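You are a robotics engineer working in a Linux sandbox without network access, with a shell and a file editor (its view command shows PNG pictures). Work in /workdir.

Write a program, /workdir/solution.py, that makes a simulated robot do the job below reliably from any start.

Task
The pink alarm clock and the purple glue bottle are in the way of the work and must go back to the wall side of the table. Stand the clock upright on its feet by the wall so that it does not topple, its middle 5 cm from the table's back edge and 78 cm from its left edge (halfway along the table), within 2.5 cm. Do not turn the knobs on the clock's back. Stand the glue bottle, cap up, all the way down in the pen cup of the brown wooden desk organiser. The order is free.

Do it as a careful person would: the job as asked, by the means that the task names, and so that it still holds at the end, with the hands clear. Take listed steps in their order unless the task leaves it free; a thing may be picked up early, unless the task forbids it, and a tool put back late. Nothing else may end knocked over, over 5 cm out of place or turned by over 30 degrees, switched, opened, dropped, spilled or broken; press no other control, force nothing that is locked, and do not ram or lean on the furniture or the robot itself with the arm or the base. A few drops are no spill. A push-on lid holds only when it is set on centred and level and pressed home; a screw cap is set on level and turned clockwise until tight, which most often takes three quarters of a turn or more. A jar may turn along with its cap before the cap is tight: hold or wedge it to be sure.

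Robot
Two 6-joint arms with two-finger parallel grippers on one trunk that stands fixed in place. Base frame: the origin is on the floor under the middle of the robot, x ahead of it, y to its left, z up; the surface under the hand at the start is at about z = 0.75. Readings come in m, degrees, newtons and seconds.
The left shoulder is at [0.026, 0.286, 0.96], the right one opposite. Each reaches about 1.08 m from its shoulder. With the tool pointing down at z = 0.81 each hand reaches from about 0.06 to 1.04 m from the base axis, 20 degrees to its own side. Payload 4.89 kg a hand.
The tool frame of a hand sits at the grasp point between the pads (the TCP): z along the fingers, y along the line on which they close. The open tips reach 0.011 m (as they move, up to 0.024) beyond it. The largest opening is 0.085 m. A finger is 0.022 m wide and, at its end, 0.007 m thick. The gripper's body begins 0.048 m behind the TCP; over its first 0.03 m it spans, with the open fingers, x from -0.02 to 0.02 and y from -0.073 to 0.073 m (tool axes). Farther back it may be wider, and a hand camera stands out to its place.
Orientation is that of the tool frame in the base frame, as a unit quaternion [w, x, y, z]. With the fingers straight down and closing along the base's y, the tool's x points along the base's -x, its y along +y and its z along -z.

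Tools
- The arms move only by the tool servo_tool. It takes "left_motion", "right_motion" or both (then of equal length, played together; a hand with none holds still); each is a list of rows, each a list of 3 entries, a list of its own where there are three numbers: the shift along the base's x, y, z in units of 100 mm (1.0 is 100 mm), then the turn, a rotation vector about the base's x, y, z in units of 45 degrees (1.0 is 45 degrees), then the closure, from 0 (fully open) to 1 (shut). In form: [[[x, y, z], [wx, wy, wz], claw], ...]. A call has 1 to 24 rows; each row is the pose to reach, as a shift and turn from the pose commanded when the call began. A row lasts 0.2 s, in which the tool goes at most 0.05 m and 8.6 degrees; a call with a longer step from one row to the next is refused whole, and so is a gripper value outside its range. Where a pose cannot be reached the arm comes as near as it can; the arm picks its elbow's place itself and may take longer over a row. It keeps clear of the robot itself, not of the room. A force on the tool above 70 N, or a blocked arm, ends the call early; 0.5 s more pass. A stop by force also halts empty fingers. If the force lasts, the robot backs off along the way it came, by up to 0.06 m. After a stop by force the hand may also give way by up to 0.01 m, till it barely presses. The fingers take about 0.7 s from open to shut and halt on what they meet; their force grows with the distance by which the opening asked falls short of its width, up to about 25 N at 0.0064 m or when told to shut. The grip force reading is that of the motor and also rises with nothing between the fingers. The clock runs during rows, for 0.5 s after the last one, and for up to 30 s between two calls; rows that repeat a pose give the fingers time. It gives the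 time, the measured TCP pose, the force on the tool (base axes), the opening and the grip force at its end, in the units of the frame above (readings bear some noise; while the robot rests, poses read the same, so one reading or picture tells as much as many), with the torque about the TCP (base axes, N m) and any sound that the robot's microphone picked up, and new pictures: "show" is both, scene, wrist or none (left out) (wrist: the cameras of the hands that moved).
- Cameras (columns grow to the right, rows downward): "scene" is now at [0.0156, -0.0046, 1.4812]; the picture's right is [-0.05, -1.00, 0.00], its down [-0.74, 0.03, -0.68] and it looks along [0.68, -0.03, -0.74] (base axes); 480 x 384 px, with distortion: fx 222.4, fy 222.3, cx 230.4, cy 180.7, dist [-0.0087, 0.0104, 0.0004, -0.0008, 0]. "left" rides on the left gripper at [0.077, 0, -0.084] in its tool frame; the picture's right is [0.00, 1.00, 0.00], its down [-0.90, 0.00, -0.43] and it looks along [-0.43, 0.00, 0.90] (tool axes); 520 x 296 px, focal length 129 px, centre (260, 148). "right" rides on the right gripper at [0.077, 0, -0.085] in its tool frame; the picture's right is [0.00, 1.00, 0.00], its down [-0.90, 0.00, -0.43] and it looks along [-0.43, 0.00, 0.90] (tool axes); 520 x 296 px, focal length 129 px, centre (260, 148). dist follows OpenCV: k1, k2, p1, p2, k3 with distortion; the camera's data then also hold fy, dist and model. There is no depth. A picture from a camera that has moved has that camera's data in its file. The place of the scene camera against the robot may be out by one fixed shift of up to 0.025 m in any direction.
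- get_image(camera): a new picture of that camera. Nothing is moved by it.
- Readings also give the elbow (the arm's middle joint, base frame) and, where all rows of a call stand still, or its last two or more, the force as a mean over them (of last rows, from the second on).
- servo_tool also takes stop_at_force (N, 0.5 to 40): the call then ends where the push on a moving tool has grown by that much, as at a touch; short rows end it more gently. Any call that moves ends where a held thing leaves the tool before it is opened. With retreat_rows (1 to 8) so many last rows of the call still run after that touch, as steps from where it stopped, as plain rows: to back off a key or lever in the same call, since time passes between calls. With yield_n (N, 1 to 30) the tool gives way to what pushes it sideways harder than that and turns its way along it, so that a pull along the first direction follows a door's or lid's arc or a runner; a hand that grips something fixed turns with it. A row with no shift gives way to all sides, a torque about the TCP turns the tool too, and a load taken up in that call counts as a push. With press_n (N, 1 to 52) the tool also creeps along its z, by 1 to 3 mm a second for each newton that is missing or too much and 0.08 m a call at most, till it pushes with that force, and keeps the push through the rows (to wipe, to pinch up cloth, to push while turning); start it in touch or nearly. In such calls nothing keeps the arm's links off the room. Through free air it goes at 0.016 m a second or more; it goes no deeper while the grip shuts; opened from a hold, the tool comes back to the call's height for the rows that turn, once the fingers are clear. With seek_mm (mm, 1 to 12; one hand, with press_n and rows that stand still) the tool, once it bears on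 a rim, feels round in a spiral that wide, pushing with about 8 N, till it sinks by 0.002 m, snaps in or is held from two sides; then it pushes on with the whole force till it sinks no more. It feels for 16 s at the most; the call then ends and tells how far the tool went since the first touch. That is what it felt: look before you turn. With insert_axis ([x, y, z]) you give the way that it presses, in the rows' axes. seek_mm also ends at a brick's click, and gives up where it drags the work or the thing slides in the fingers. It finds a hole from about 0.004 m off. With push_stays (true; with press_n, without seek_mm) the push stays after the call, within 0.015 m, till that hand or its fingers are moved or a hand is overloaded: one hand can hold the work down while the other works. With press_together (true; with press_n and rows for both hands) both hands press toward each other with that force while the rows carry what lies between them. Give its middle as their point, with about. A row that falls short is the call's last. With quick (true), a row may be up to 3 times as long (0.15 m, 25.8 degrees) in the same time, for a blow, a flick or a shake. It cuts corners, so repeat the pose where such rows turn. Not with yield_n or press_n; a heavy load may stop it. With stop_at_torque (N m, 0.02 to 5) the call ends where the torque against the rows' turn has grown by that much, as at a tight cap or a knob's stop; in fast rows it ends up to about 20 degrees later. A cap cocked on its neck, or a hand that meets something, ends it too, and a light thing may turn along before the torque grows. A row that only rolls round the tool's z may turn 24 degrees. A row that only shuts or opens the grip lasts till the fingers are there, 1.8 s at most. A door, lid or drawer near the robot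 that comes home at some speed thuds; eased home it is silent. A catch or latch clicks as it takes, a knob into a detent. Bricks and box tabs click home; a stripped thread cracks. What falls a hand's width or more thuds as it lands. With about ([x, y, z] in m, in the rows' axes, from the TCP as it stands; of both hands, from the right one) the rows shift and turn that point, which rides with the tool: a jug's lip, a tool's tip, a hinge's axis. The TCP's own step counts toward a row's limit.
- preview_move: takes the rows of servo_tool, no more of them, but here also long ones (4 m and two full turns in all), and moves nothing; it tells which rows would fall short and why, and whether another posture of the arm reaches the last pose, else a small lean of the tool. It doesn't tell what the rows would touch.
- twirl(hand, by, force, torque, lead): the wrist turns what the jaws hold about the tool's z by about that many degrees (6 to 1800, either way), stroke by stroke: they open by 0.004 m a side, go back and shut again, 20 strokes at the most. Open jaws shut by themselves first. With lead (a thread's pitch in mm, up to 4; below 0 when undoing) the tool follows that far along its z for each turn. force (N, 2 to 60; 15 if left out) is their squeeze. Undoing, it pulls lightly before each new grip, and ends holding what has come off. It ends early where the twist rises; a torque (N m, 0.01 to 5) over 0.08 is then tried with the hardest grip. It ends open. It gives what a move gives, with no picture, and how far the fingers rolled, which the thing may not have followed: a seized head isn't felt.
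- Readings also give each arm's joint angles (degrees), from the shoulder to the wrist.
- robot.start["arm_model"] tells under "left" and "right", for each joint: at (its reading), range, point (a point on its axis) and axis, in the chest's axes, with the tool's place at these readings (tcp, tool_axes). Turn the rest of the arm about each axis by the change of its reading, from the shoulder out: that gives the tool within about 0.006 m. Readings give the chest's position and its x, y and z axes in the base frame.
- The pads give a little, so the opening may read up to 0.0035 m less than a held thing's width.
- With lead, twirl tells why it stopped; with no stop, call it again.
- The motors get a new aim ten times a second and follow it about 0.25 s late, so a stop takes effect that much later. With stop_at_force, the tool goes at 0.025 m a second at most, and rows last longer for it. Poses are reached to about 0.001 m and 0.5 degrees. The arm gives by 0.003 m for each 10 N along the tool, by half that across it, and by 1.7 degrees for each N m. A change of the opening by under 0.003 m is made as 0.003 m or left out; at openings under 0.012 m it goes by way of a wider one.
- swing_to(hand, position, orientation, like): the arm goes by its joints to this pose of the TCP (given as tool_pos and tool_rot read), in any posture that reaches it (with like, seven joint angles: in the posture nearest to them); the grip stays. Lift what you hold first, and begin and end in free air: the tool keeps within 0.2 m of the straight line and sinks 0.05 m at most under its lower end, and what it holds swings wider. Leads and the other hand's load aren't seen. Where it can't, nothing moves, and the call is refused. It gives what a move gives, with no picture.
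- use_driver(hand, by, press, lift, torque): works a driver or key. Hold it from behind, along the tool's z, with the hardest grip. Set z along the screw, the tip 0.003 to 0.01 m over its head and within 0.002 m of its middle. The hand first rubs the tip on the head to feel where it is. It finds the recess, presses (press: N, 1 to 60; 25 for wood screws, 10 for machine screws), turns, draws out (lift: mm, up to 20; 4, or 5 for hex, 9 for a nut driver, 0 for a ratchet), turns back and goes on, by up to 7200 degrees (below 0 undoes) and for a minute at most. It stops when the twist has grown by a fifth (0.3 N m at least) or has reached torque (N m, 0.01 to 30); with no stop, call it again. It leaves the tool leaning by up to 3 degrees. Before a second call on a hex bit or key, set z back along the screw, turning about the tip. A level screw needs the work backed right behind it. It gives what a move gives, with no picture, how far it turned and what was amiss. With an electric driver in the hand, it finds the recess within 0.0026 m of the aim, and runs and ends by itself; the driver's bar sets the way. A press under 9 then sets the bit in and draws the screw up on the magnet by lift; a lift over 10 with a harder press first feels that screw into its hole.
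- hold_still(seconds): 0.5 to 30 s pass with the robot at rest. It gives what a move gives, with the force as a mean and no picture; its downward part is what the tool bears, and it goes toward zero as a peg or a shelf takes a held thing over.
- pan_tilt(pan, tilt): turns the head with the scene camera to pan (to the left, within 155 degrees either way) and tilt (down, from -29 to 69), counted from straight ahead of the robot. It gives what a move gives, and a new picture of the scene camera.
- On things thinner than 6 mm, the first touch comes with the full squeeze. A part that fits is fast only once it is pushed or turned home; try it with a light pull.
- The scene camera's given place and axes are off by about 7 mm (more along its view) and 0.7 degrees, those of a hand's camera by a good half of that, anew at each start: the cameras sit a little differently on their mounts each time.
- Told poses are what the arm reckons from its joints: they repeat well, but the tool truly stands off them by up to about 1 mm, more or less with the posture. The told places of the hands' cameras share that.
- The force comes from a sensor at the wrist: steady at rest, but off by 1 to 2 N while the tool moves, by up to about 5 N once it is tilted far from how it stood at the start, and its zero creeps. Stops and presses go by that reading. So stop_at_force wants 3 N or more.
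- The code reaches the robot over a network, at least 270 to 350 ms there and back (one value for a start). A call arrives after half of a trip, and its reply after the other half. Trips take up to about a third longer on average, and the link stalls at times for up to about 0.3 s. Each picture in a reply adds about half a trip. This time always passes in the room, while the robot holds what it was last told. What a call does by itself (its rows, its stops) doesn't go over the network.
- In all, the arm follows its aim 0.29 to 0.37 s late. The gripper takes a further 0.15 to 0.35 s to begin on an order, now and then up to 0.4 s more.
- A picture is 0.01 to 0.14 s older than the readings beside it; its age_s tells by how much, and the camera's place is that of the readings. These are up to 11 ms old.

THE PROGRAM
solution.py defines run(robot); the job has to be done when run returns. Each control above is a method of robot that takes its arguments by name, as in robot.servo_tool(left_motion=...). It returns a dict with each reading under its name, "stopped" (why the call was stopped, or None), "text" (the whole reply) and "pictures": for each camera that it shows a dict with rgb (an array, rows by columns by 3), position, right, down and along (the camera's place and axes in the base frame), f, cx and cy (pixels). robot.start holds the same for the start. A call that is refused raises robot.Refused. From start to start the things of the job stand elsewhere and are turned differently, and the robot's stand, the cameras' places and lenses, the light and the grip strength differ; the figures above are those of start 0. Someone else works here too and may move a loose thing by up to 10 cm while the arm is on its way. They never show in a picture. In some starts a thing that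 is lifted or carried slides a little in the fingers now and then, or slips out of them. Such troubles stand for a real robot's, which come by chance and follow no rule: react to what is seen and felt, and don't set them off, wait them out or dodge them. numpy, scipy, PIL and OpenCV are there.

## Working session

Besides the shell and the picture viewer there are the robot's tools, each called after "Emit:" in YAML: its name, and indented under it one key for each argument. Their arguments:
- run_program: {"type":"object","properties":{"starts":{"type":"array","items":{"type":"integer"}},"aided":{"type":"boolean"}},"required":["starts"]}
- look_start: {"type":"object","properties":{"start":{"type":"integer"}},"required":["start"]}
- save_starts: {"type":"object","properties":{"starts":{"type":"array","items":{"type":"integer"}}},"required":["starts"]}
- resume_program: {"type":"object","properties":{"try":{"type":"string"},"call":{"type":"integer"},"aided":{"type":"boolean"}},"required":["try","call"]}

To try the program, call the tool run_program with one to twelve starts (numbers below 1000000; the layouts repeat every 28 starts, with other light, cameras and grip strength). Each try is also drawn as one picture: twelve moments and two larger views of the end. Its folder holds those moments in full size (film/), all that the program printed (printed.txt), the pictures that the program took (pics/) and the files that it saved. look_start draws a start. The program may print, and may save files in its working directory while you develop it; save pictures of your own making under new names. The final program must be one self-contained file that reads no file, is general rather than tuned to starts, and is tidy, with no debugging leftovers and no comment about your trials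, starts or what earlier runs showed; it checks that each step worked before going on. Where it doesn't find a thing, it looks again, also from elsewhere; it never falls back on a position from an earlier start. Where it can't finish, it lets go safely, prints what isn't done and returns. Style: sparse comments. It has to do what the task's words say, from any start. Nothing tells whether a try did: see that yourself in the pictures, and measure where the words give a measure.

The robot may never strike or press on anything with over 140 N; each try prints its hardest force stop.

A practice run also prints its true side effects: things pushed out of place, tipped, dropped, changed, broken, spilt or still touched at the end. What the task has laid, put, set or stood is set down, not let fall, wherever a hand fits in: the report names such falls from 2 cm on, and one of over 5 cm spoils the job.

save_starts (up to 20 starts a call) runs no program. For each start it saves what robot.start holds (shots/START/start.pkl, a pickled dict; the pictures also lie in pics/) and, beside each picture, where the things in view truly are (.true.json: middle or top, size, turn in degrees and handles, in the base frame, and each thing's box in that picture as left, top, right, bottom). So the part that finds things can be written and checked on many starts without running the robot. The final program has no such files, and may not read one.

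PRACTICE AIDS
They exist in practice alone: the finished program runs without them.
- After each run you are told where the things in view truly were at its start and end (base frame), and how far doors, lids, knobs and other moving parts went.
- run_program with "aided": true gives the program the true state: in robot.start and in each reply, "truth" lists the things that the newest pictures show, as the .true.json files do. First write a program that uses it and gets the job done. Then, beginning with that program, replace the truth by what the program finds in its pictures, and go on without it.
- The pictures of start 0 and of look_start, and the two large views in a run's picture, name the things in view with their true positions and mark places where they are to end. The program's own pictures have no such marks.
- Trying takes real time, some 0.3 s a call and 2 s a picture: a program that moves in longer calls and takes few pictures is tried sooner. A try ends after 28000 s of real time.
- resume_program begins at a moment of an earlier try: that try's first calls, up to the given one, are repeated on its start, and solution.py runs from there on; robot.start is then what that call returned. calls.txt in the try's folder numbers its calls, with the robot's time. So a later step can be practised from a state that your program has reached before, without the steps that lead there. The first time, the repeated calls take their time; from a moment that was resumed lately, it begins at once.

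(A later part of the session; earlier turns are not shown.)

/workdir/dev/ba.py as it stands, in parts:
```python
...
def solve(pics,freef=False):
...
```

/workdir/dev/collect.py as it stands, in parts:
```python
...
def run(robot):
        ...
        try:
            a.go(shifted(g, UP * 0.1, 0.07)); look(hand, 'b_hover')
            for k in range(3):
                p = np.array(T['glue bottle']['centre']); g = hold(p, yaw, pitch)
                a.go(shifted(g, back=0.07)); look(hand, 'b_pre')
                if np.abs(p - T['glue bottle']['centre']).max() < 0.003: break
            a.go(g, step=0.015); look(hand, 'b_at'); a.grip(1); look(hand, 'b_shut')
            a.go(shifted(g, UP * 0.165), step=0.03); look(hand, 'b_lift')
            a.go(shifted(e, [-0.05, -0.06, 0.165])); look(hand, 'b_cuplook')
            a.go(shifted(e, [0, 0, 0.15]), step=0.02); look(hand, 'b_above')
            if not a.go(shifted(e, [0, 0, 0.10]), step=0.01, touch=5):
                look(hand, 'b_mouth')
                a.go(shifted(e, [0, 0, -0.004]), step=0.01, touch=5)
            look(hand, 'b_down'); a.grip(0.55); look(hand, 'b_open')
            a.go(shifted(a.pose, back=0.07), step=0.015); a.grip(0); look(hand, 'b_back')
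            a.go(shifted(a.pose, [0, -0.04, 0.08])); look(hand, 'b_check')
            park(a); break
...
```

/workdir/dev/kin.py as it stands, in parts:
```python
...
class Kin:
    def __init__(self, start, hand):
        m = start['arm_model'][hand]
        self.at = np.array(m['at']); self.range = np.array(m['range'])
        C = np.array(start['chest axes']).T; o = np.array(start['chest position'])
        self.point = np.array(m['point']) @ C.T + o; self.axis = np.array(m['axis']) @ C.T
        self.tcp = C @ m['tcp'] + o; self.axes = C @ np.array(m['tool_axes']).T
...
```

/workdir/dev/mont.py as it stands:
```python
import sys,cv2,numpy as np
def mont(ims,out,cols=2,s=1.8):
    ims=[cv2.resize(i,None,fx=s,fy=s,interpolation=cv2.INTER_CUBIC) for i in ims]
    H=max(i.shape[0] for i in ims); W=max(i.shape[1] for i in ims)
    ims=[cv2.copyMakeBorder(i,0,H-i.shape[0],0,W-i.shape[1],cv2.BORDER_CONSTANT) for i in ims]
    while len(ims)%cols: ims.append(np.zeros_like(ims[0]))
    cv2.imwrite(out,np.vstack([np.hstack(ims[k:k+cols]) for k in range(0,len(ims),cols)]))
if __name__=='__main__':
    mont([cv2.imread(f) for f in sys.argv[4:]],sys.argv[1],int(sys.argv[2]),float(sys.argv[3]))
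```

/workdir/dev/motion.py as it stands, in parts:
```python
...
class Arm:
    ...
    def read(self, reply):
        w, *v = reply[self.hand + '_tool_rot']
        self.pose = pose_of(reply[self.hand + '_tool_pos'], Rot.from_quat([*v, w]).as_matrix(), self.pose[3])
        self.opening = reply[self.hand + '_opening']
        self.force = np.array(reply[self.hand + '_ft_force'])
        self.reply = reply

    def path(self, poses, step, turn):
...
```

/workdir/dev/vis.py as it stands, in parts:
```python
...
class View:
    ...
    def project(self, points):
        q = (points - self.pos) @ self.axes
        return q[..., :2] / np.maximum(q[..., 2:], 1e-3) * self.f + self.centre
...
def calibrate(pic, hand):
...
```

View /tmp/a.png

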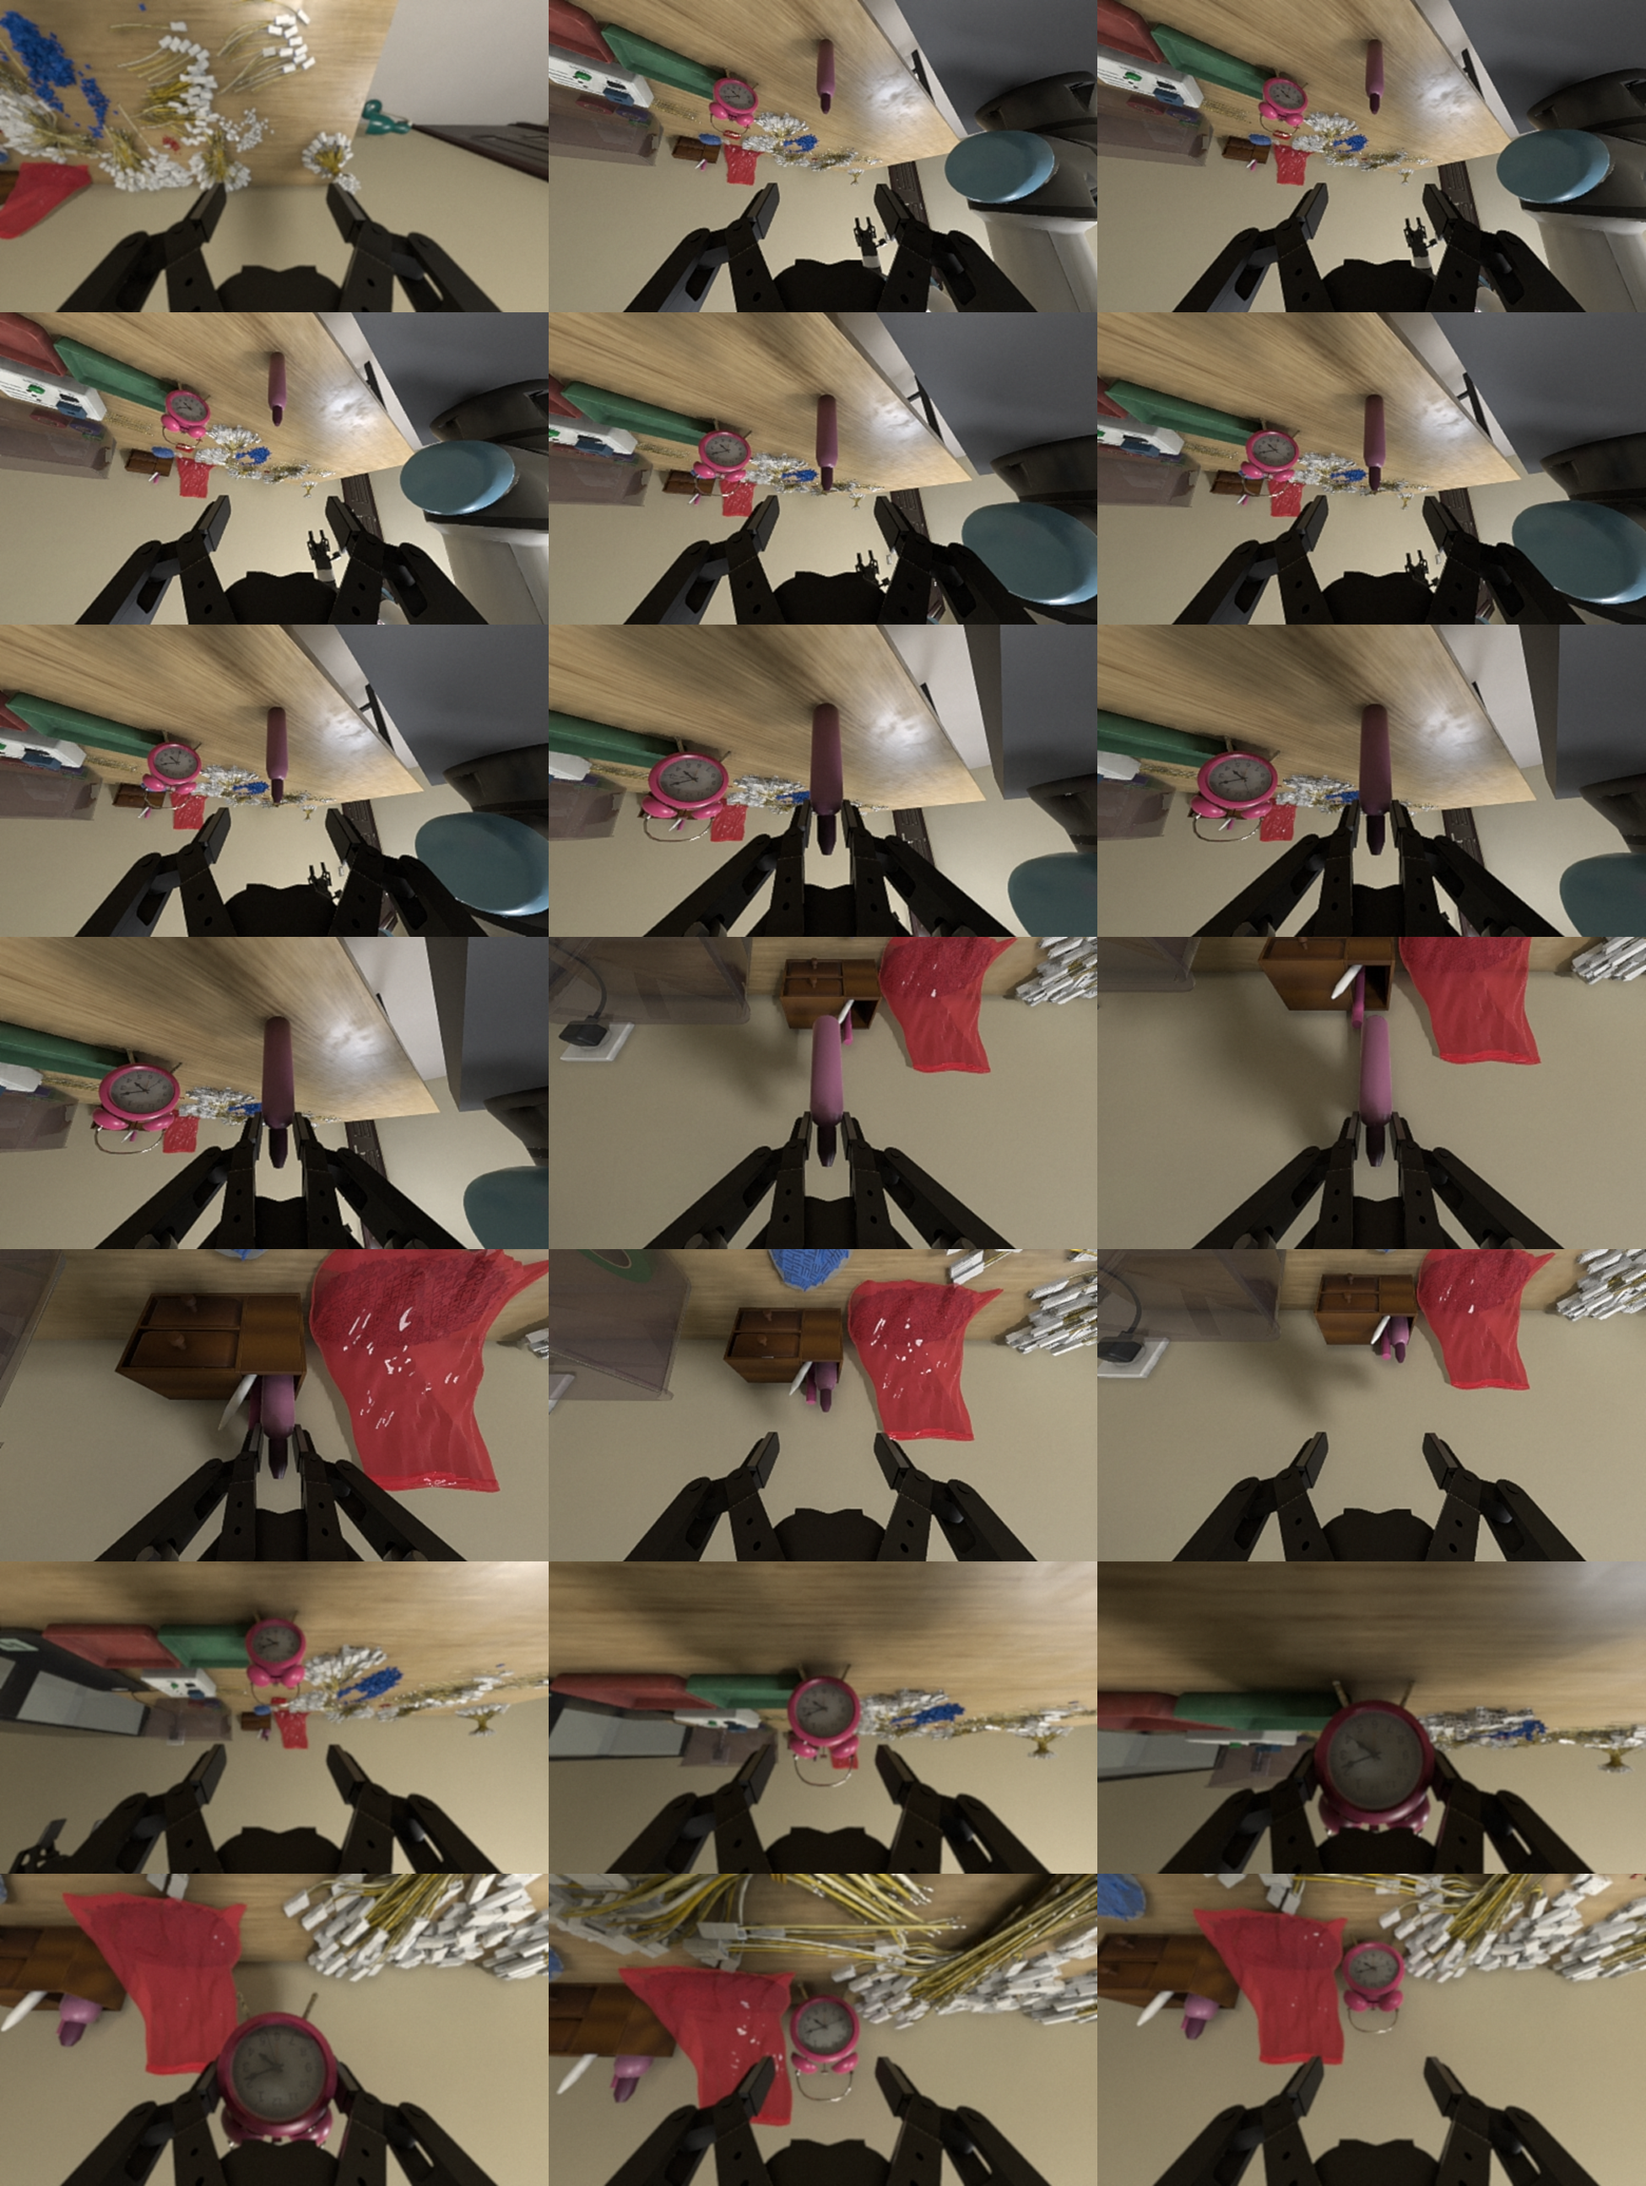

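```bash
cd /workdir; cat > dev/data.py <<'E'
import pickle,glob,sys,os,numpy as np,cv2
sys.path[:0]=['/workdir/dev','/workdir']
from vis import View as V0, calibrate
RUNS=sorted(glob.glob('/workdir/runs/009_start*'),key=lambda s:int(s.split('start')[1]))
def load(r):
    L=pickle.load(open(r+'/log.pkl','rb'))
    cf=r+'/cal.pkl'
    if not os.path.exists(cf):
        pickle.dump({l['cam']:calibrate(l['pic'],l['cam']) for l in L if l['tag']=='park'},open(cf,'wb'))
    C=pickle.load(open(cf,'rb'))
    for l in L: l['fix']=C[l['cam']][0] if l['cam'] in C else None
    return L
E
cat > /tmp/s.py <<'E'
exec(open('/workdir/dev/data.py').read())
np.set_printoptions(precision=2,suppress=True,linewidth=200)
for r in RUNS:
    L=load(r)
    for tag in ('scene','b_pre','b_back','c_pre','c_check'):
        ls=[l for l in L if l['tag']==tag]
        if not ls: continue
        l=ls[0]; T=l['truth']; v=V0(l['pic'],l['fix'])
        if 'work table' not in T: continue
        tx,ty,_=T['work table']['centre']
        im=cv2.GaussianBlur(l['pic']['rgb'].astype(np.float32),(0,0),0.8)
        pts={'wood':[tx-0.25,ty-0.15,.75],'wall':[tx+.4,ty-.3,1.0],'bag':[tx+.35,ty-.126,.85],'tray':[tx-.096,ty-.46,.755],'org':[tx+.34,ty-.3,.8]}
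        if 'alarm clock' in T: pts['clock']=np.array(T['alarm clock']['centre'])+[0,0.02,.028]
        if 'glue bottle' in T: pts['bot']=np.array(T['glue bottle']['centre'])+[0,0,.0 if tag in('scene','b_pre') else .035]
        s=''
        for n,p in pts.items():
            u=v.project(np.array(p,float)).round().astype(int)
            if 0<=u[0]<im.shape[1] and 0<=u[1]<im.shape[0]:
                c=im[u[1],u[0]]; g=np.log(c+4)
                s+=f' {n} {c[1]:3.0f} {g[0]-g[1]:+.2f} {g[2]-g[1]:+.2f} |'
        print(r[-7:],tag[:7].ljust(7),l['cam'][0],s)
E
python3 /tmp/s.py
```

```text
_start5 scene   s  wood 114 +0.18 -0.32 | wall 130 +0.11 -0.23 | bag  47 +1.04 +0.05 | tray  53 +0.62 -0.15 | org  24 +0.46 -0.47 | clock  55 +0.99 +0.37 | bot  69 +0.42 +0.06 |
_start5 b_pre   r  wood  70 +0.48 +0.11 | wall 133 +0.11 -0.26 | bag  58 +0.86 -0.04 | tray  52 +0.61 -0.21 | org  36 +0.42 -0.46 | clock  64 +0.81 +0.22 | bot  51 +0.49 +0.08 |
_start5 b_back  r  wall 136 +0.10 -0.25 | bag  58 +0.93 -0.03 | org  28 +0.51 -0.75 | bot  62 +0.46 +0.10 |
_start5 c_pre   l  wood  75 +0.14 -0.28 | wall 111 +0.08 -0.21 | bag  66 +0.81 +0.33 | tray  56 +0.50 -0.11 | org  53 +0.63 +0.18 | clock  32 +1.04 +0.39 | bot  85 +0.39 +0.14 |
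_start5 c_check l  wall 111 +0.10 -0.22 | bag  34 +1.08 +0.03 | org  26 +0.52 -0.72 | clock  39 +0.88 +0.32 | bot 106 +0.32 +0.17 |
_start9 scene   s  wood 121 +0.20 -0.34 | wall 142 +0.11 -0.24 | bag  60 +0.93 +0.01 | tray  59 +0.63 -0.17 | org  26 +0.48 -0.50 | clock  57 +1.05 +0.40 | bot  52 +0.44 -0.05 |
_start9 b_pre   r  wall 152 +0.07 -0.19 | bag  60 +0.95 +0.04 | org  34 +0.47 -0.64 | clock 148 +0.45 +0.16 | bot  46 +0.46 +0.01 |
_start9 b_back  r  wall 161 +0.07 -0.18 | bag  79 +0.75 +0.04 | org  33 +0.46 -0.59 | bot  59 +0.42 +0.14 |
_start9 c_pre   l  wood  74 +0.17 -0.30 | wall 122 +0.11 -0.21 | bag  66 +0.93 +0.39 | tray  50 +0.61 -0.13 | org  32 +0.96 +0.27 | clock  35 +1.12 +0.43 | bot  88 +0.38 +0.13 |
_start9 c_check l  wall 145 +0.11 -0.22 | bag  43 +1.08 +0.03 | org  28 +0.46 -0.62 | clock  42 +0.92 +0.30 | bot 122 +0.35 +0.15 |
start10 scene   s  wood  91 +0.16 -0.31 | wall 115 +0.07 -0.18 | bag  43 +0.98 +0.09 | tray  53 +0.54 -0.11 | org  23 +0.43 -0.52 | clock  82 +0.70 +0.31 | bot  46 +0.41 +0.09 |
start10 b_pre   r  wall 139 +0.09 -0.21 | bag  54 +0.99 +0.04 | org  33 +0.46 -0.62 | clock 150 +0.47 +0.15 | bot  46 +0.49 +0.02 |
start10 b_back  r  wall 128 +0.09 -0.21 | bag  59 +0.89 +0.02 | org  35 +0.48 -0.62 | bot  63 +0.40 +0.13 |
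start10 c_pre   l  wood  78 +0.17 -0.27 | wall 114 +0.10 -0.21 | bag  62 +0.88 +0.34 | tray  55 +0.56 -0.11 | org  37 +0.95 +0.34 | clock  36 +1.05 +0.39 | bot  90 +0.43 +0.14 |
start10 c_check l  wall 112 +0.10 -0.23 | bag  34 +1.14 +0.07 | org  19 +0.54 -0.77 | clock  33 +0.95 +0.33 | bot 100 +0.36 +0.17 |
start11 scene   s  wood  97 +0.10 -0.29 | wall 115 +0.02 -0.17 | bag  44 +0.91 +0.10 | tray  50 +0.50 -0.07 | org  27 +0.32 -0.44 | clock  72 +0.72 +0.33 | bot  75 +0.31 +0.14 |
start11 b_pre   r  wood 119 +0.16 -0.33 | wall 143 +0.07 -0.19 | bag  54 +0.99 +0.07 | org  34 +0.45 -0.63 | clock  59 +0.91 +0.36 | bot  45 +0.47 +0.04 |
start11 b_back  r  wall 140 +0.07 -0.18 | bag  55 +0.94 +0.04 | org  32 +0.44 -0.54 | bot  61 +0.39 +0.16 |
start11 c_pre   l  wood  92 +0.15 -0.29 | wall 126 +0.09 -0.21 | bag  60 +0.90 +0.34 | tray  63 +0.51 -0.12 | org  46 +0.78 +0.20 | clock  34 +1.06 +0.35 | bot  94 +0.59 +0.20 |
start11 c_check l  wall 125 +0.09 -0.22 | bag  42 +1.04 +0.01 | org  29 +0.47 -0.73 | clock  40 +0.93 +0.29 | bot 115 +0.32 +0.14 |
start12 scene   s  wood 114 +0.16 -0.32 | wall 135 +0.07 -0.22 | bag  50 +1.00 +0.05 | tray  55 +0.58 -0.13 | org  39 +0.36 -0.44 | clock  75 +0.84 +0.34 | bot  65 +0.41 +0.06 |
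start12 b_pre   r  wall 140 +0.08 -0.22 | bag  52 +1.01 +0.03 | org  31 +0.48 -0.73 | bot  52 +0.47 +0.03 |
start12 b_back  r  wall 134 +0.07 -0.22 | bag  51 +1.04 +0.03 | org  34 +0.44 -0.59 | bot  58 +0.42 +0.12 |
start12 c_pre   l  wood  80 +0.14 -0.27 | wall 129 +0.05 -0.20 | bag  77 +0.77 +0.24 | tray  72 +0.46 -0.07 | org  23 +0.92 +0.19 | clock  39 +1.03 +0.43 | bot  76 +0.28 +0.07 |
start12 c_check l  wall 142 +0.06 -0.20 | bag  44 +1.02 +0.04 | org  32 +0.40 -0.60 | clock  47 +0.90 +0.36 | bot 125 +0.29 +0.18 |
start13 scene   s  wood  91 +0.16 -0.37 | wall 124 +0.07 -0.23 | bag  41 +1.05 +0.01 | tray  61 +0.58 -0.14 | org  33 +0.42 -0.64 | clock  25 +1.11 +0.41 | bot  65 +0.29 -0.21 |
start13 b_pre   r  wood  94 +0.20 -0.37 | wall 149 +0.08 -0.20 | bag  62 +0.92 +0.05 | org  43 +0.40 -0.44 | clock  72 +0.88 +0.36 | bot  43 +0.50 +0.01 |
start13 b_back  r  wall 153 +0.08 -0.20 | bag  59 +0.95 +0.02 | org  33 +0.45 -0.52 | bot  72 +0.42 +0.14 |
start13 c_pre   l  wood  86 +0.17 -0.29 | wall 129 +0.10 -0.20 | bag  80 +0.74 +0.28 | tray  52 +0.55 -0.12 | org  51 +0.92 +0.34 | clock  37 +1.03 +0.34 | bot  92 +0.45 +0.16 |
start13 c_check l  wall 116 +0.09 -0.22 | bag  36 +1.10 +0.03 | org  25 +0.45 -0.67 | clock  51 +0.91 +0.35 | bot 111 +0.33 +0.16 |
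start14 scene   s  wood 106 +0.16 -0.34 | wall 122 +0.08 -0.24 | bag  51 +0.92 +0.02 | tray  53 +0.58 -0.17 | org  25 +0.41 -0.40 | clock  63 +0.90 +0.34 | bot  38 +0.44 -0.01 |
start14 c_pre   l  wood  82 +0.16 -0.31 | wall 122 +0.10 -0.25 | bag  69 +0.89 +0.32 | tray  68 +0.52 -0.13 | org  74 +0.42 +0.04 | clock  35 +1.07 +0.35 |
start14 c_check l  wall 118 +0.11 -0.26 | bag  37 +1.11 +0.00 | org  28 +0.49 -0.77 | clock  46 +0.89 +0.28 |
start15 scene   s  wood 131 +0.19 -0.36 | wall 153 +0.11 -0.24 | bag  61 +0.98 -0.01 | tray  65 +0.62 -0.19 | org  40 +0.45 -0.54 | clock  99 +0.83 +0.30 | bot  56 +0.48 +0.01 |
start15 b_pre   r  wood  94 +0.25 -0.39 | wall 168 +0.11 -0.23 | bag  72 +0.94 -0.00 | org  31 +0.56 -0.74 | clock 179 +0.34 +0.10 | bot  52 +0.49 -0.03 |
start15 b_back  r  wall 169 +0.11 -0.22 | bag  63 +1.04 -0.01 | org  46 +0.47 -0.63 | bot  77 +0.44 +0.10 |
start15 c_pre   l  wood 110 +0.17 -0.30 | wall 163 +0.09 -0.22 | bag 110 +0.71 +0.25 | tray  84 +0.52 -0.11 | org  45 +0.92 +0.22 | clock  54 +1.03 +0.36 | bot 124 +0.41 +0.13 |
start15 c_check l  wall 164 +0.10 -0.24 | bag  51 +1.07 +0.00 | org  35 +0.47 -0.66 | clock  53 +0.90 +0.26 | bot 143 +0.33 +0.12 |
start16 scene   s  wood 113 +0.17 -0.33 | wall 122 +0.10 -0.22 | bag  48 +0.99 +0.04 | tray  49 +0.59 -0.16 | org  27 +0.48 -0.65 | clock  81 +0.74 +0.27 | bot  52 +0.43 +0.03 |
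start16 b_pre   r  bag  55 +0.96 +0.06 | bot  50 +0.40 +0.04 |
start16 b_back  r  wall 146 +0.02 -0.19 | bag  55 +0.96 +0.05 | org  38 +0.32 -0.45 | bot  72 +0.35 +0.16 |
start16 c_pre   l  wood 108 +0.15 -0.29 | wall 121 +0.11 -0.24 | bag  99 +0.67 +0.23 | tray  66 +0.54 -0.11 | org  55 +0.95 +0.35 | clock  40 +1.06 +0.36 | bot  99 +0.52 +0.18 |
start16 c_check l  wall 141 +0.10 -0.23 | bag  48 +1.06 -0.00 | org  34 +0.46 -0.66 | clock  46 +0.94 +0.32 | bot 144 +0.31 +0.14 |
start17 scene   s  wood  83 +0.21 -0.35 | wall 122 +0.11 -0.26 | bag  41 +1.07 +0.01 | tray  53 +0.65 -0.17 | org  33 +0.40 -0.54 | clock  49 +0.97 +0.35 | bot  39 +0.52 -0.07 |
start17 b_pre   r  bag  51 +1.04 +0.01 | org  31 +0.50 -0.63 | bot  50 +0.50 +0.02 |
start17 b_back  r  wall 135 +0.12 -0.25 | bag  50 +0.97 -0.03 | org  32 +0.47 -0.59 | bot  54 +0.45 +0.07 |
start17 c_pre   l  wood  58 +0.21 -0.37 | wall 114 +0.12 -0.25 | bag  60 +0.84 +0.27 | tray  40 +0.62 -0.21 | org  41 +0.92 +0.26 | clock  32 +1.08 +0.25 | bot  76 +0.60 +0.14 |
```

```bash
cd /workdir; cat > /tmp/s.py <<'E'
exec(open('/workdir/dev/data.py').read())
from mont import mont
ims=[]
for r in RUNS[:10:2]+RUNS[-1:]:
    L=load(r); l=[l for l in L if l['tag']=='corner'][0]
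    tx,ty,_=l['truth']['work table']['centre']
    v=V0(l['pic'],l['fix'])
    xs=np.arange(tx+0.48,tx-0.02,-0.002); ys=np.arange(ty+0.88,ty-0.12,-0.002)
    P=np.stack([*np.meshgrid(xs,ys,indexing='ij'),np.full((len(xs),len(ys)),.75)],-1)
    uv=v.project(P).astype(np.float32)
    im=cv2.remap(l['pic']['rgb'],uv[...,0],uv[...,1],cv2.INTER_LINEAR)[:,:,::-1].copy()
    r0=int(round((0.48-0.3985)/0.002)); im[r0,:12]=(0,0,255); im[r0,-12:]=(0,0,255); im[-12:,50]=(0,0,255)
    ims.append(im)
mont(ims,'/tmp/a.png',2,1.9)
E
python3 /tmp/s.py
```

```text
(no output)
```

View /tmp/a.png

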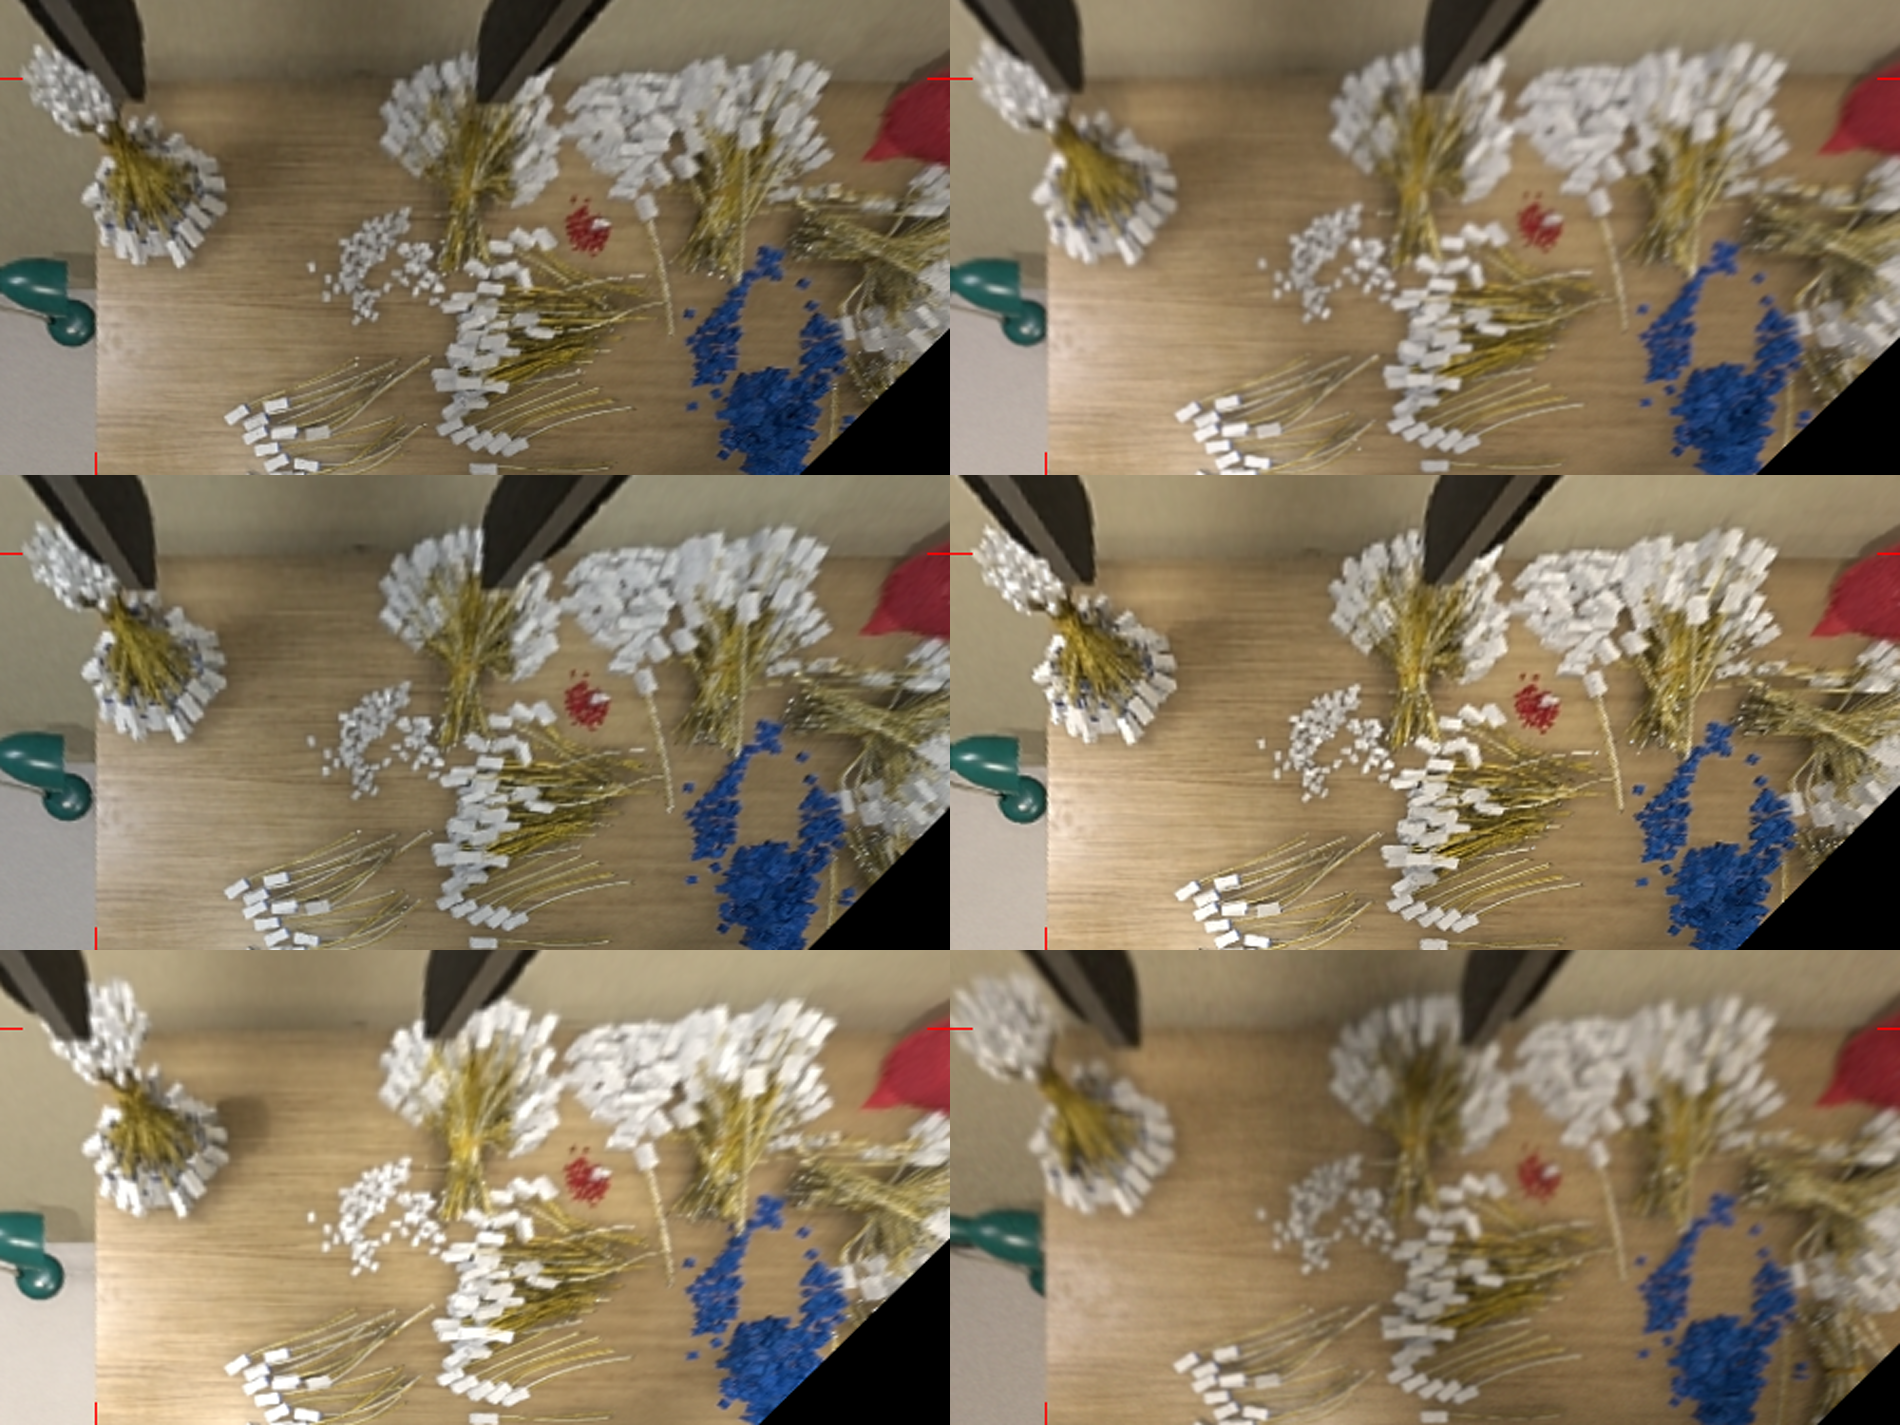

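```bash
cd /workdir; cat > /tmp/s.py <<'E'
exec(open('/workdir/dev/data.py').read())
from mont import mont
ims=[]
for r,tags in ((RUNS[1],('b_pre','b_at','c_hover','c_pre','c_back')),(RUNS[3],('b_at','b_hover')),(RUNS[-1],('survey_alarm clock',))):
    L=load(r)
    for l in L:
        if l['tag'] in tags and 'alarm clock' in l['truth']:
            v=V0(l['pic'],l['fix']); c=np.array(l['truth']['alarm clock']['centre'])
            d=c-v.pos; D=np.linalg.norm(d); d/=D; x=np.cross(d,[0,0,1]); x/=np.linalg.norm(x); y=np.cross(d,x)
            g=np.linspace(-.085,.085,380); P=c+g[None,:,None]*x+g[:,None,None]*y
            uv=v.project(P).astype(np.float32)
            ims.append(cv2.remap(l['pic']['rgb'],uv[...,0],uv[...,1],cv2.INTER_CUBIC)[:,:,::-1].copy())
mont(ims[:7]+ims[-5:],'/tmp/a.png',4,1)
E
python3 /tmp/s.py
```

```text
(no output)
```

View /tmp/a.png

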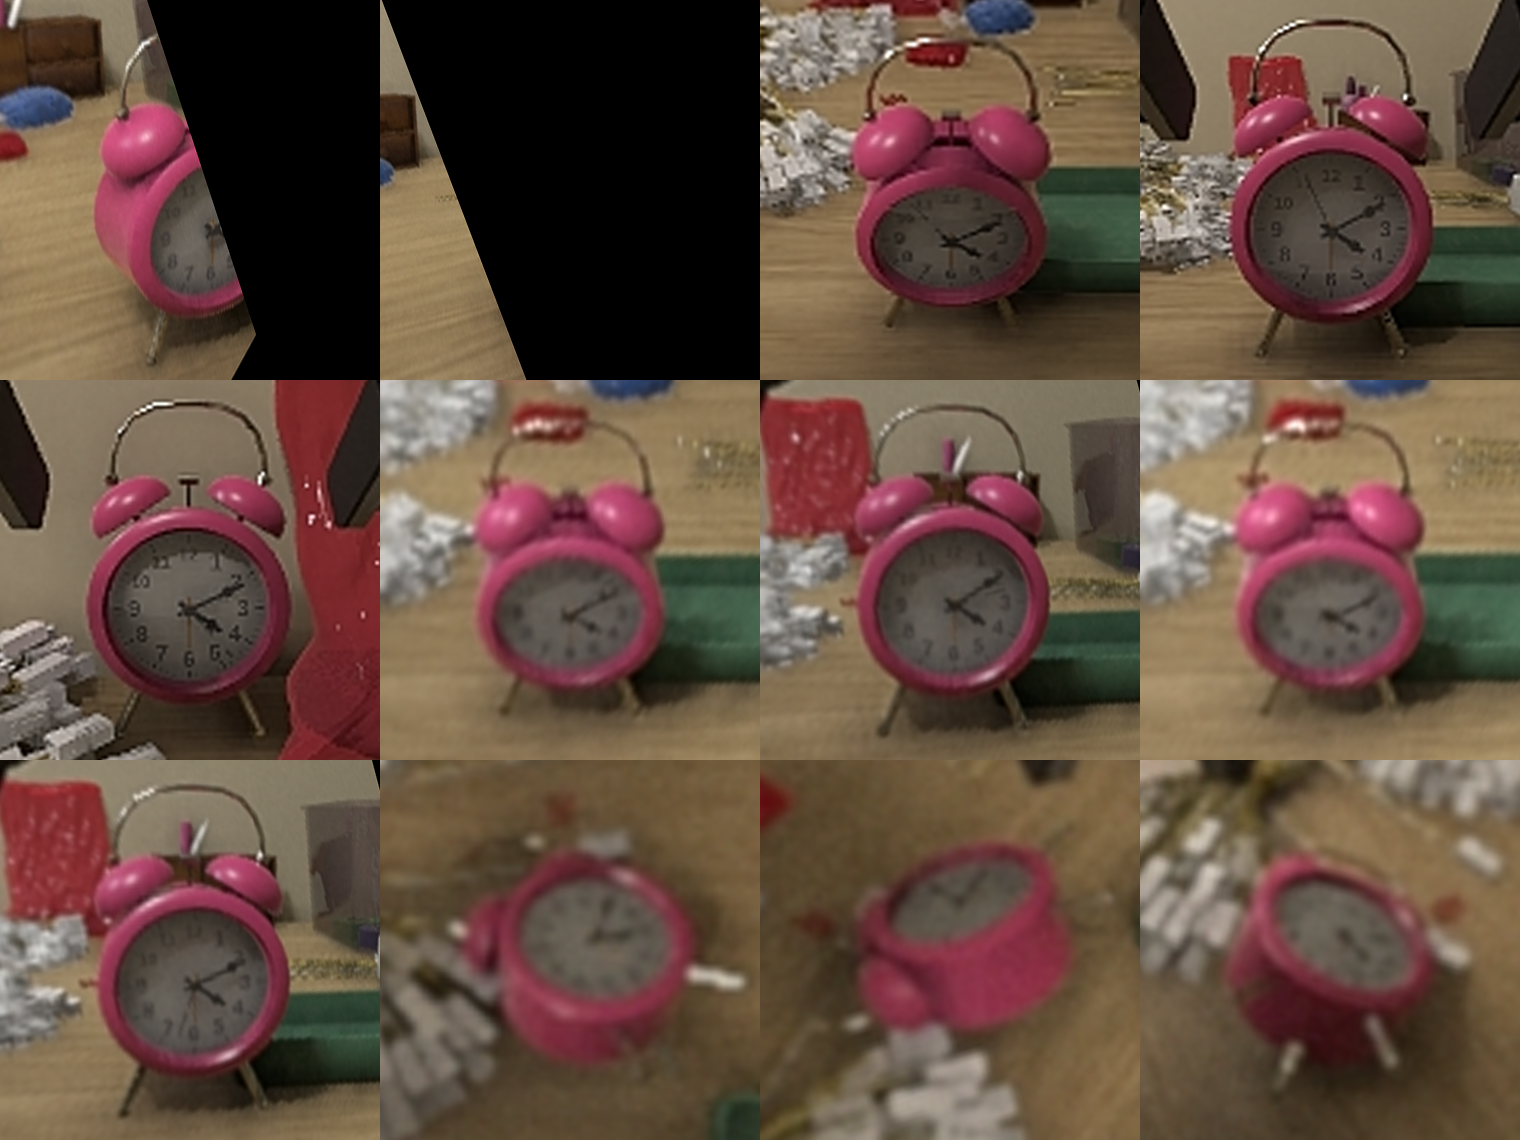

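```bash
cd /workdir; cat > dev/see.py <<'E'
import numpy as np, cv2
from scipy.ndimage import map_coordinates
from scipy.spatial.transform import Rotation as Rot
TABLE_Z = 0.75
def unit(v):
    return v / np.linalg.norm(v, axis=-1, keepdims=True)

def sample(img, uv):
    return map_coordinates(img, [uv[..., 1], uv[..., 0]], order=1, mode='nearest')

class View:
    def __init__(self, pic, fix=None):
        u, _, v = np.linalg.svd(np.array([pic['right'], pic['down'], pic['along']]).T)
        self.pos, self.axes = np.array(pic['position'], float), u @ v
        if fix is not None:
            self.pos = self.pos + self.axes @ fix[:3]
            self.axes = self.axes @ Rot.from_rotvec(fix[3:6]).as_matrix()
        self.f = pic['f']
        self.centre = np.array([pic['cx'], pic['cy']]) - 0.5
        self.rgb = pic['rgb']
        red, green, blue = cv2.split(cv2.GaussianBlur(pic['rgb'].astype(np.float32), (0, 0), 0.7) + 4)
        cast = np.log(red / green) + 0.55 * np.log(blue / green)
        green *= np.exp(np.median(cast[(green > 50) & (np.abs(cast) < 0.2)]) / 1.55)
        self.r, self.b, self.light = np.log(red / green), np.log(blue / green), (red + green + blue) / 3
        self.pinkness = red - green + 0.55 * (blue - green)
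        self.red = red
        self.size = np.array(red.shape[::-1])
    def project(self, points):
        q = (points - self.pos) @ self.axes
        return q[..., :2] / np.maximum(q[..., 2:], 1e-3) * self.f + self.centre
    def rays(self, uv):
        d = (np.asarray(uv, float) - self.centre) / self.f
        return np.concatenate([d, np.ones_like(d[..., :1])], -1) @ self.axes.T
    def on_level(self, uv, z):
        d = self.rays(uv)
        return self.pos + d * ((z - self.pos[2]) / np.minimum(d[..., 2:], -1e-3))
    def shows(self, uv, margin=2):
        return ((uv > margin) & (uv < self.size - 1 - margin)).all(-1)

def lathe(profile, at=(0, 0, 0), turn=(0, 0, 0)):
    t = np.linspace(0, 2 * np.pi, 36, endpoint=False)
    points = np.concatenate([np.c_[r * np.cos(t), r * np.sin(t), np.full(len(t), z)] for z, r in profile])
    return (Rot.from_rotvec(turn, degrees=True).apply(points) + at) / 1000

class Shape:
    def __init__(self, parts, colour, contrast, hole=None):
        self.parts, self.colour, self.contrast, self.hole = parts, colour, contrast, hole

    def hulls(self, view, place):
        centre, axes = place
        parts = list(self.parts)
        if self.hole is not None:
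            facing = unit(view.pos - centre) @ axes[:, 0]
            if abs(facing) > 0.3:
                parts.append(self.hole * [-np.sign(facing), 1, 1])
        out = []
        for part in parts:
            uv = view.project(part @ axes.T + centre)
            k = cv2.convexHull(uv.astype(np.float32), returnPoints=False)[:, 0]
            out.append((part[k], uv[k]))
        return out

    def outline(self, view, place):
        hulls = self.hulls(view, place)
        sides = [np.roll(uv, -1, 0) - uv + 1e-9 for _, uv in hulls]
        outward = [unit(np.c_[d[:, 1], -d[:, 0]]) for d in sides]
        points, normals = [], []
        for i, (part, uv) in enumerate(hulls):
            length = np.r_[0, np.cumsum(np.linalg.norm(sides[i], axis=1))]
            at = np.interp(np.arange(0, length[-1], max(1.5, length[-1] / 150)), length, np.arange(len(length)))
            k, t = at.astype(int), (at % 1)[:, None]
            here = uv[k] + sides[i][k] * t
            free = view.shows(here)
            for j in range(len(self.parts) if i < len(self.parts) else 0):
                if j != i:
                    free &= ((here[:, None] - hulls[j][1]) * outward[j]).sum(2).max(1) > 1.5
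            points.append((part[k] * (1 - t) + np.roll(part, -1, 0)[k] * t)[free])
            normals.append(outward[i][k][free] * (1 if i < len(self.parts) else -1))
        return np.concatenate(points), np.concatenate(normals)

    def edges(self, view, place, reach):
        points, normals = self.outline(view, place)
        uv = view.project(points @ place[1].T + place[0])
        steps = np.arange(-reach - 1.5, reach + 1.6, 0.25)
        line = uv[:, None] + normals[:, None] * steps[:, None]
        contrast, colour = self.contrast(view), self.colour(view).astype(np.float32)
        along = normals[:, None] * 0.75
        fall = sample(contrast, line - along) - sample(contrast, line + along)
        peak = (fall * (np.abs(steps) <= reach) * (sample(colour, line - 2.5 * along) > 0.3)).argmax(1)
        height = fall[np.arange(len(peak)), peak]
        weight = np.clip(fall - 0.6 * height[:, None], 0, None) * (np.abs(steps - steps[peak, None]) <= 1.5) + 1e-9
        found = uv + normals * ((weight * steps).sum(1) / weight.sum(1))[:, None]
        good = (peak > 0) & (height > 3)
        return points[good], normals[good], found[good], len(points)

    def fit(self, views, place, slack, reaches=(5, 3, 2, 1.5, 1.5), frame=np.eye(3)):
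        """Moves place till the outline lies on the edges seen. slack: how far it may shift (m) and turn (rad)."""
        basis = np.kron(np.eye(2), frame) * slack
        def moved(x):
            d = basis @ x
            return place[0] + d[:3], Rot.from_rotvec(d[3:]).as_matrix() @ place[1]
        x = np.zeros(6)
        for reach in reaches:
            seen = [self.edges(view, moved(x), reach) for view in views]
            def miss(x):
                centre, axes = moved(x)
                return np.concatenate([((view.project(p @ axes.T + centre) - found) * n).sum(1) for view, (p, n, found, _) in zip(views, seen)])
            for _ in range(3):
                r = miss(x)
                slope = np.array([miss(x + d) - r for d in np.eye(6) * 1e-3]).T * 1e3
                w = 1 / (1 + (r / (0.3 * reach)) ** 2)
                x = x - np.linalg.solve(slope.T * w @ slope + np.eye(6), slope.T @ (w * r) + x)
        return moved(x), (np.abs(miss(x)) < 1).sum() / max(1, sum(s[3] for s in seen))

def make_clock(q):
    R, xf, bez, rb, xb, by, bz, br, bt, bh, bx, dr, dx = q
    drum = lathe([(xf, R - bez), (xf + 0.3 * bez, R - 0.3 * bez), (xf + bez, R), (xb - 2, rb), (xb, rb - 2)], turn=(0, 90, 0))
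    dome = [(bh * np.sin(a), br * np.cos(a)) for a in np.radians([0, 20, 40, 60, 80])]
    bells = [lathe(dome, (bx, s * by, bz), (-s * bt, 0, 0)) for s in (1, -1)]
    return Shape([drum] + bells, lambda v: (v.r > 0.5) & (v.b > 0.16 * v.r), lambda v: v.pinkness, lathe([(dx, dr)], turn=(0, 90, 0)))
QC = np.array([40.5, -22, 4, 39, 21, 24, 37, 20, 33, 14, 0, 31, -20.])
def make_bottle(q):
    r, z0, z1, z2, r2, z3, z4, rc, rt = q
    body = lathe([(z0, r - 2), (z0 + 2, r), (z1, r), ((z1 + z2) / 2, 0.65 * r + 0.35 * r2), (z2, r2)])
    cap = lathe([(z2, rc), (z3, rc), (z4, rt)])
    return Shape([body, cap], lambda v: (v.r + 0.55 * v.b > 0.24) & (v.r < 0.75) & (v.b > -0.25 * v.r), lambda v: v.pinkness)
QB = np.array([15.3, -68, 34, 46, 8, 60, 69, 8, 4.])
def yawed(d): return Rot.from_euler('z', d, degrees=True).as_matrix()
def draw(view, shape, place, s=5, half=45):
    p, n = shape.outline(view, place); uv = view.project(p @ place[1].T + place[0])
    c = view.project(place[0]); half = max(20, np.abs(uv - c).max() * 1.3) if len(uv) else 40; s = 190 / half
    M = np.array([[s, 0, 190 - s * c[0]], [0, s, 190 - s * c[1]]])
    im = cv2.warpAffine(np.ascontiguousarray(view.rgb[:, :, ::-1]), M, (380, 380), flags=cv2.INTER_CUBIC)
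    for u in uv: cv2.circle(im, tuple((M @ np.r_[u, 1]).round().astype(int)), 1, (0, 255, 0), -1)
    for u in shape.edges(view, place, 2)[2]: cv2.circle(im, tuple((M @ np.r_[u, 1]).round().astype(int)), 1, (255, 255, 0), -1)
    return im
E
cat > dev/shape.py <<'E'
exec(open('/workdir/dev/data.py').read())
from see import *
from mont import mont
from scipy.optimize import least_squares
np.set_printoptions(precision=2,suppress=True,linewidth=200)
which=sys.argv[1]
name,make,q,tags={'c':('alarm clock',make_clock,QC,('b_hover','b_at','c_hover','c_pre','c_back','c_check')),'b':('glue bottle',make_bottle,QB,('b_hover','b_pre','b_at','b_cuplook'))}[which]
F=[]
for r in RUNS:
    seen=set()
    for l in load(r):
        t=l['truth'].get(name)
        if l['tag'] in tags and t and t['tilt']<1 and l['tag'] not in seen:
            v=View(l['pic'],l['fix']); c=np.array(t['centre']); A=yawed(t['yaw']+90)
            if which=='c': c=c+A@[-0.003,0,-0.010]
            if v.shows(v.project(c),40) and np.linalg.norm(c-v.pos)<0.3: F.append((v,(c,A),l['tag'])); seen.add(l['tag'])
print(len(F))
def dist(shape,v,place,found,nrm,idx=None):
    p,n=shape.outline(v,place); uv=v.project(p@place[1].T+place[0])
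    k=(np.linalg.norm(uv[None]-found[:,None],axis=2)+5*(1-nrm@n.T)).argmin(1)
    return ((uv[k]-found)*n[k]).sum(1)
q0=q.copy()
for it in range(4):
    S=make(q); E=[S.edges(v,p,2.5 if it<2 else 1.5) for v,p,_ in F]
    def res(q):
        S=make(q); return np.concatenate([dist(S,v,p,e[2],e[1]) for (v,p,_),e in zip(F,E)])
    for k in range(2):
        r=res(q); J=np.array([(res(q+d)-res(q-d))/0.6 for d in np.eye(len(q))*0.3]).T; w=1/(1+(r/0.7)**2)
        q=q-np.linalg.solve(J.T*w@J+np.eye(len(q))*2,J.T@(w*r)+2*(q-q0))
    print(q,np.median(np.abs(r)))
S=make(q)
mont([draw(v,S,p) for v,p,_ in F[::len(F)//12][:12]],'/tmp/a.png',4,1)
E
time python3 dev/shape.py c
```

```text
40
[ 39.4  -23.     0.11  37.62  21.28  23.51  36.31  18.65  31.76  13.27  -0.95  31.21 -20.71] 0.6676407810785423
[ 40.43 -23.89   1.57  37.39  21.16  23.32  36.07  18.49  31.1   13.36  -1.11  31.27 -21.04] 0.5389110885132922
[ 41.44 -23.62   1.79  37.46  20.98  23.22  35.98  18.5   30.93  13.47  -1.15  31.29 -21.2 ] 0.5396777021238892
[ 39.77 -23.13  -0.39  37.57  21.    23.16  35.84  18.54  31.16  13.62  -1.1   31.3  -21.26] 0.5350453402052662
real	0m31.656s
user	0m27.961s
sys	0m3.869s
```

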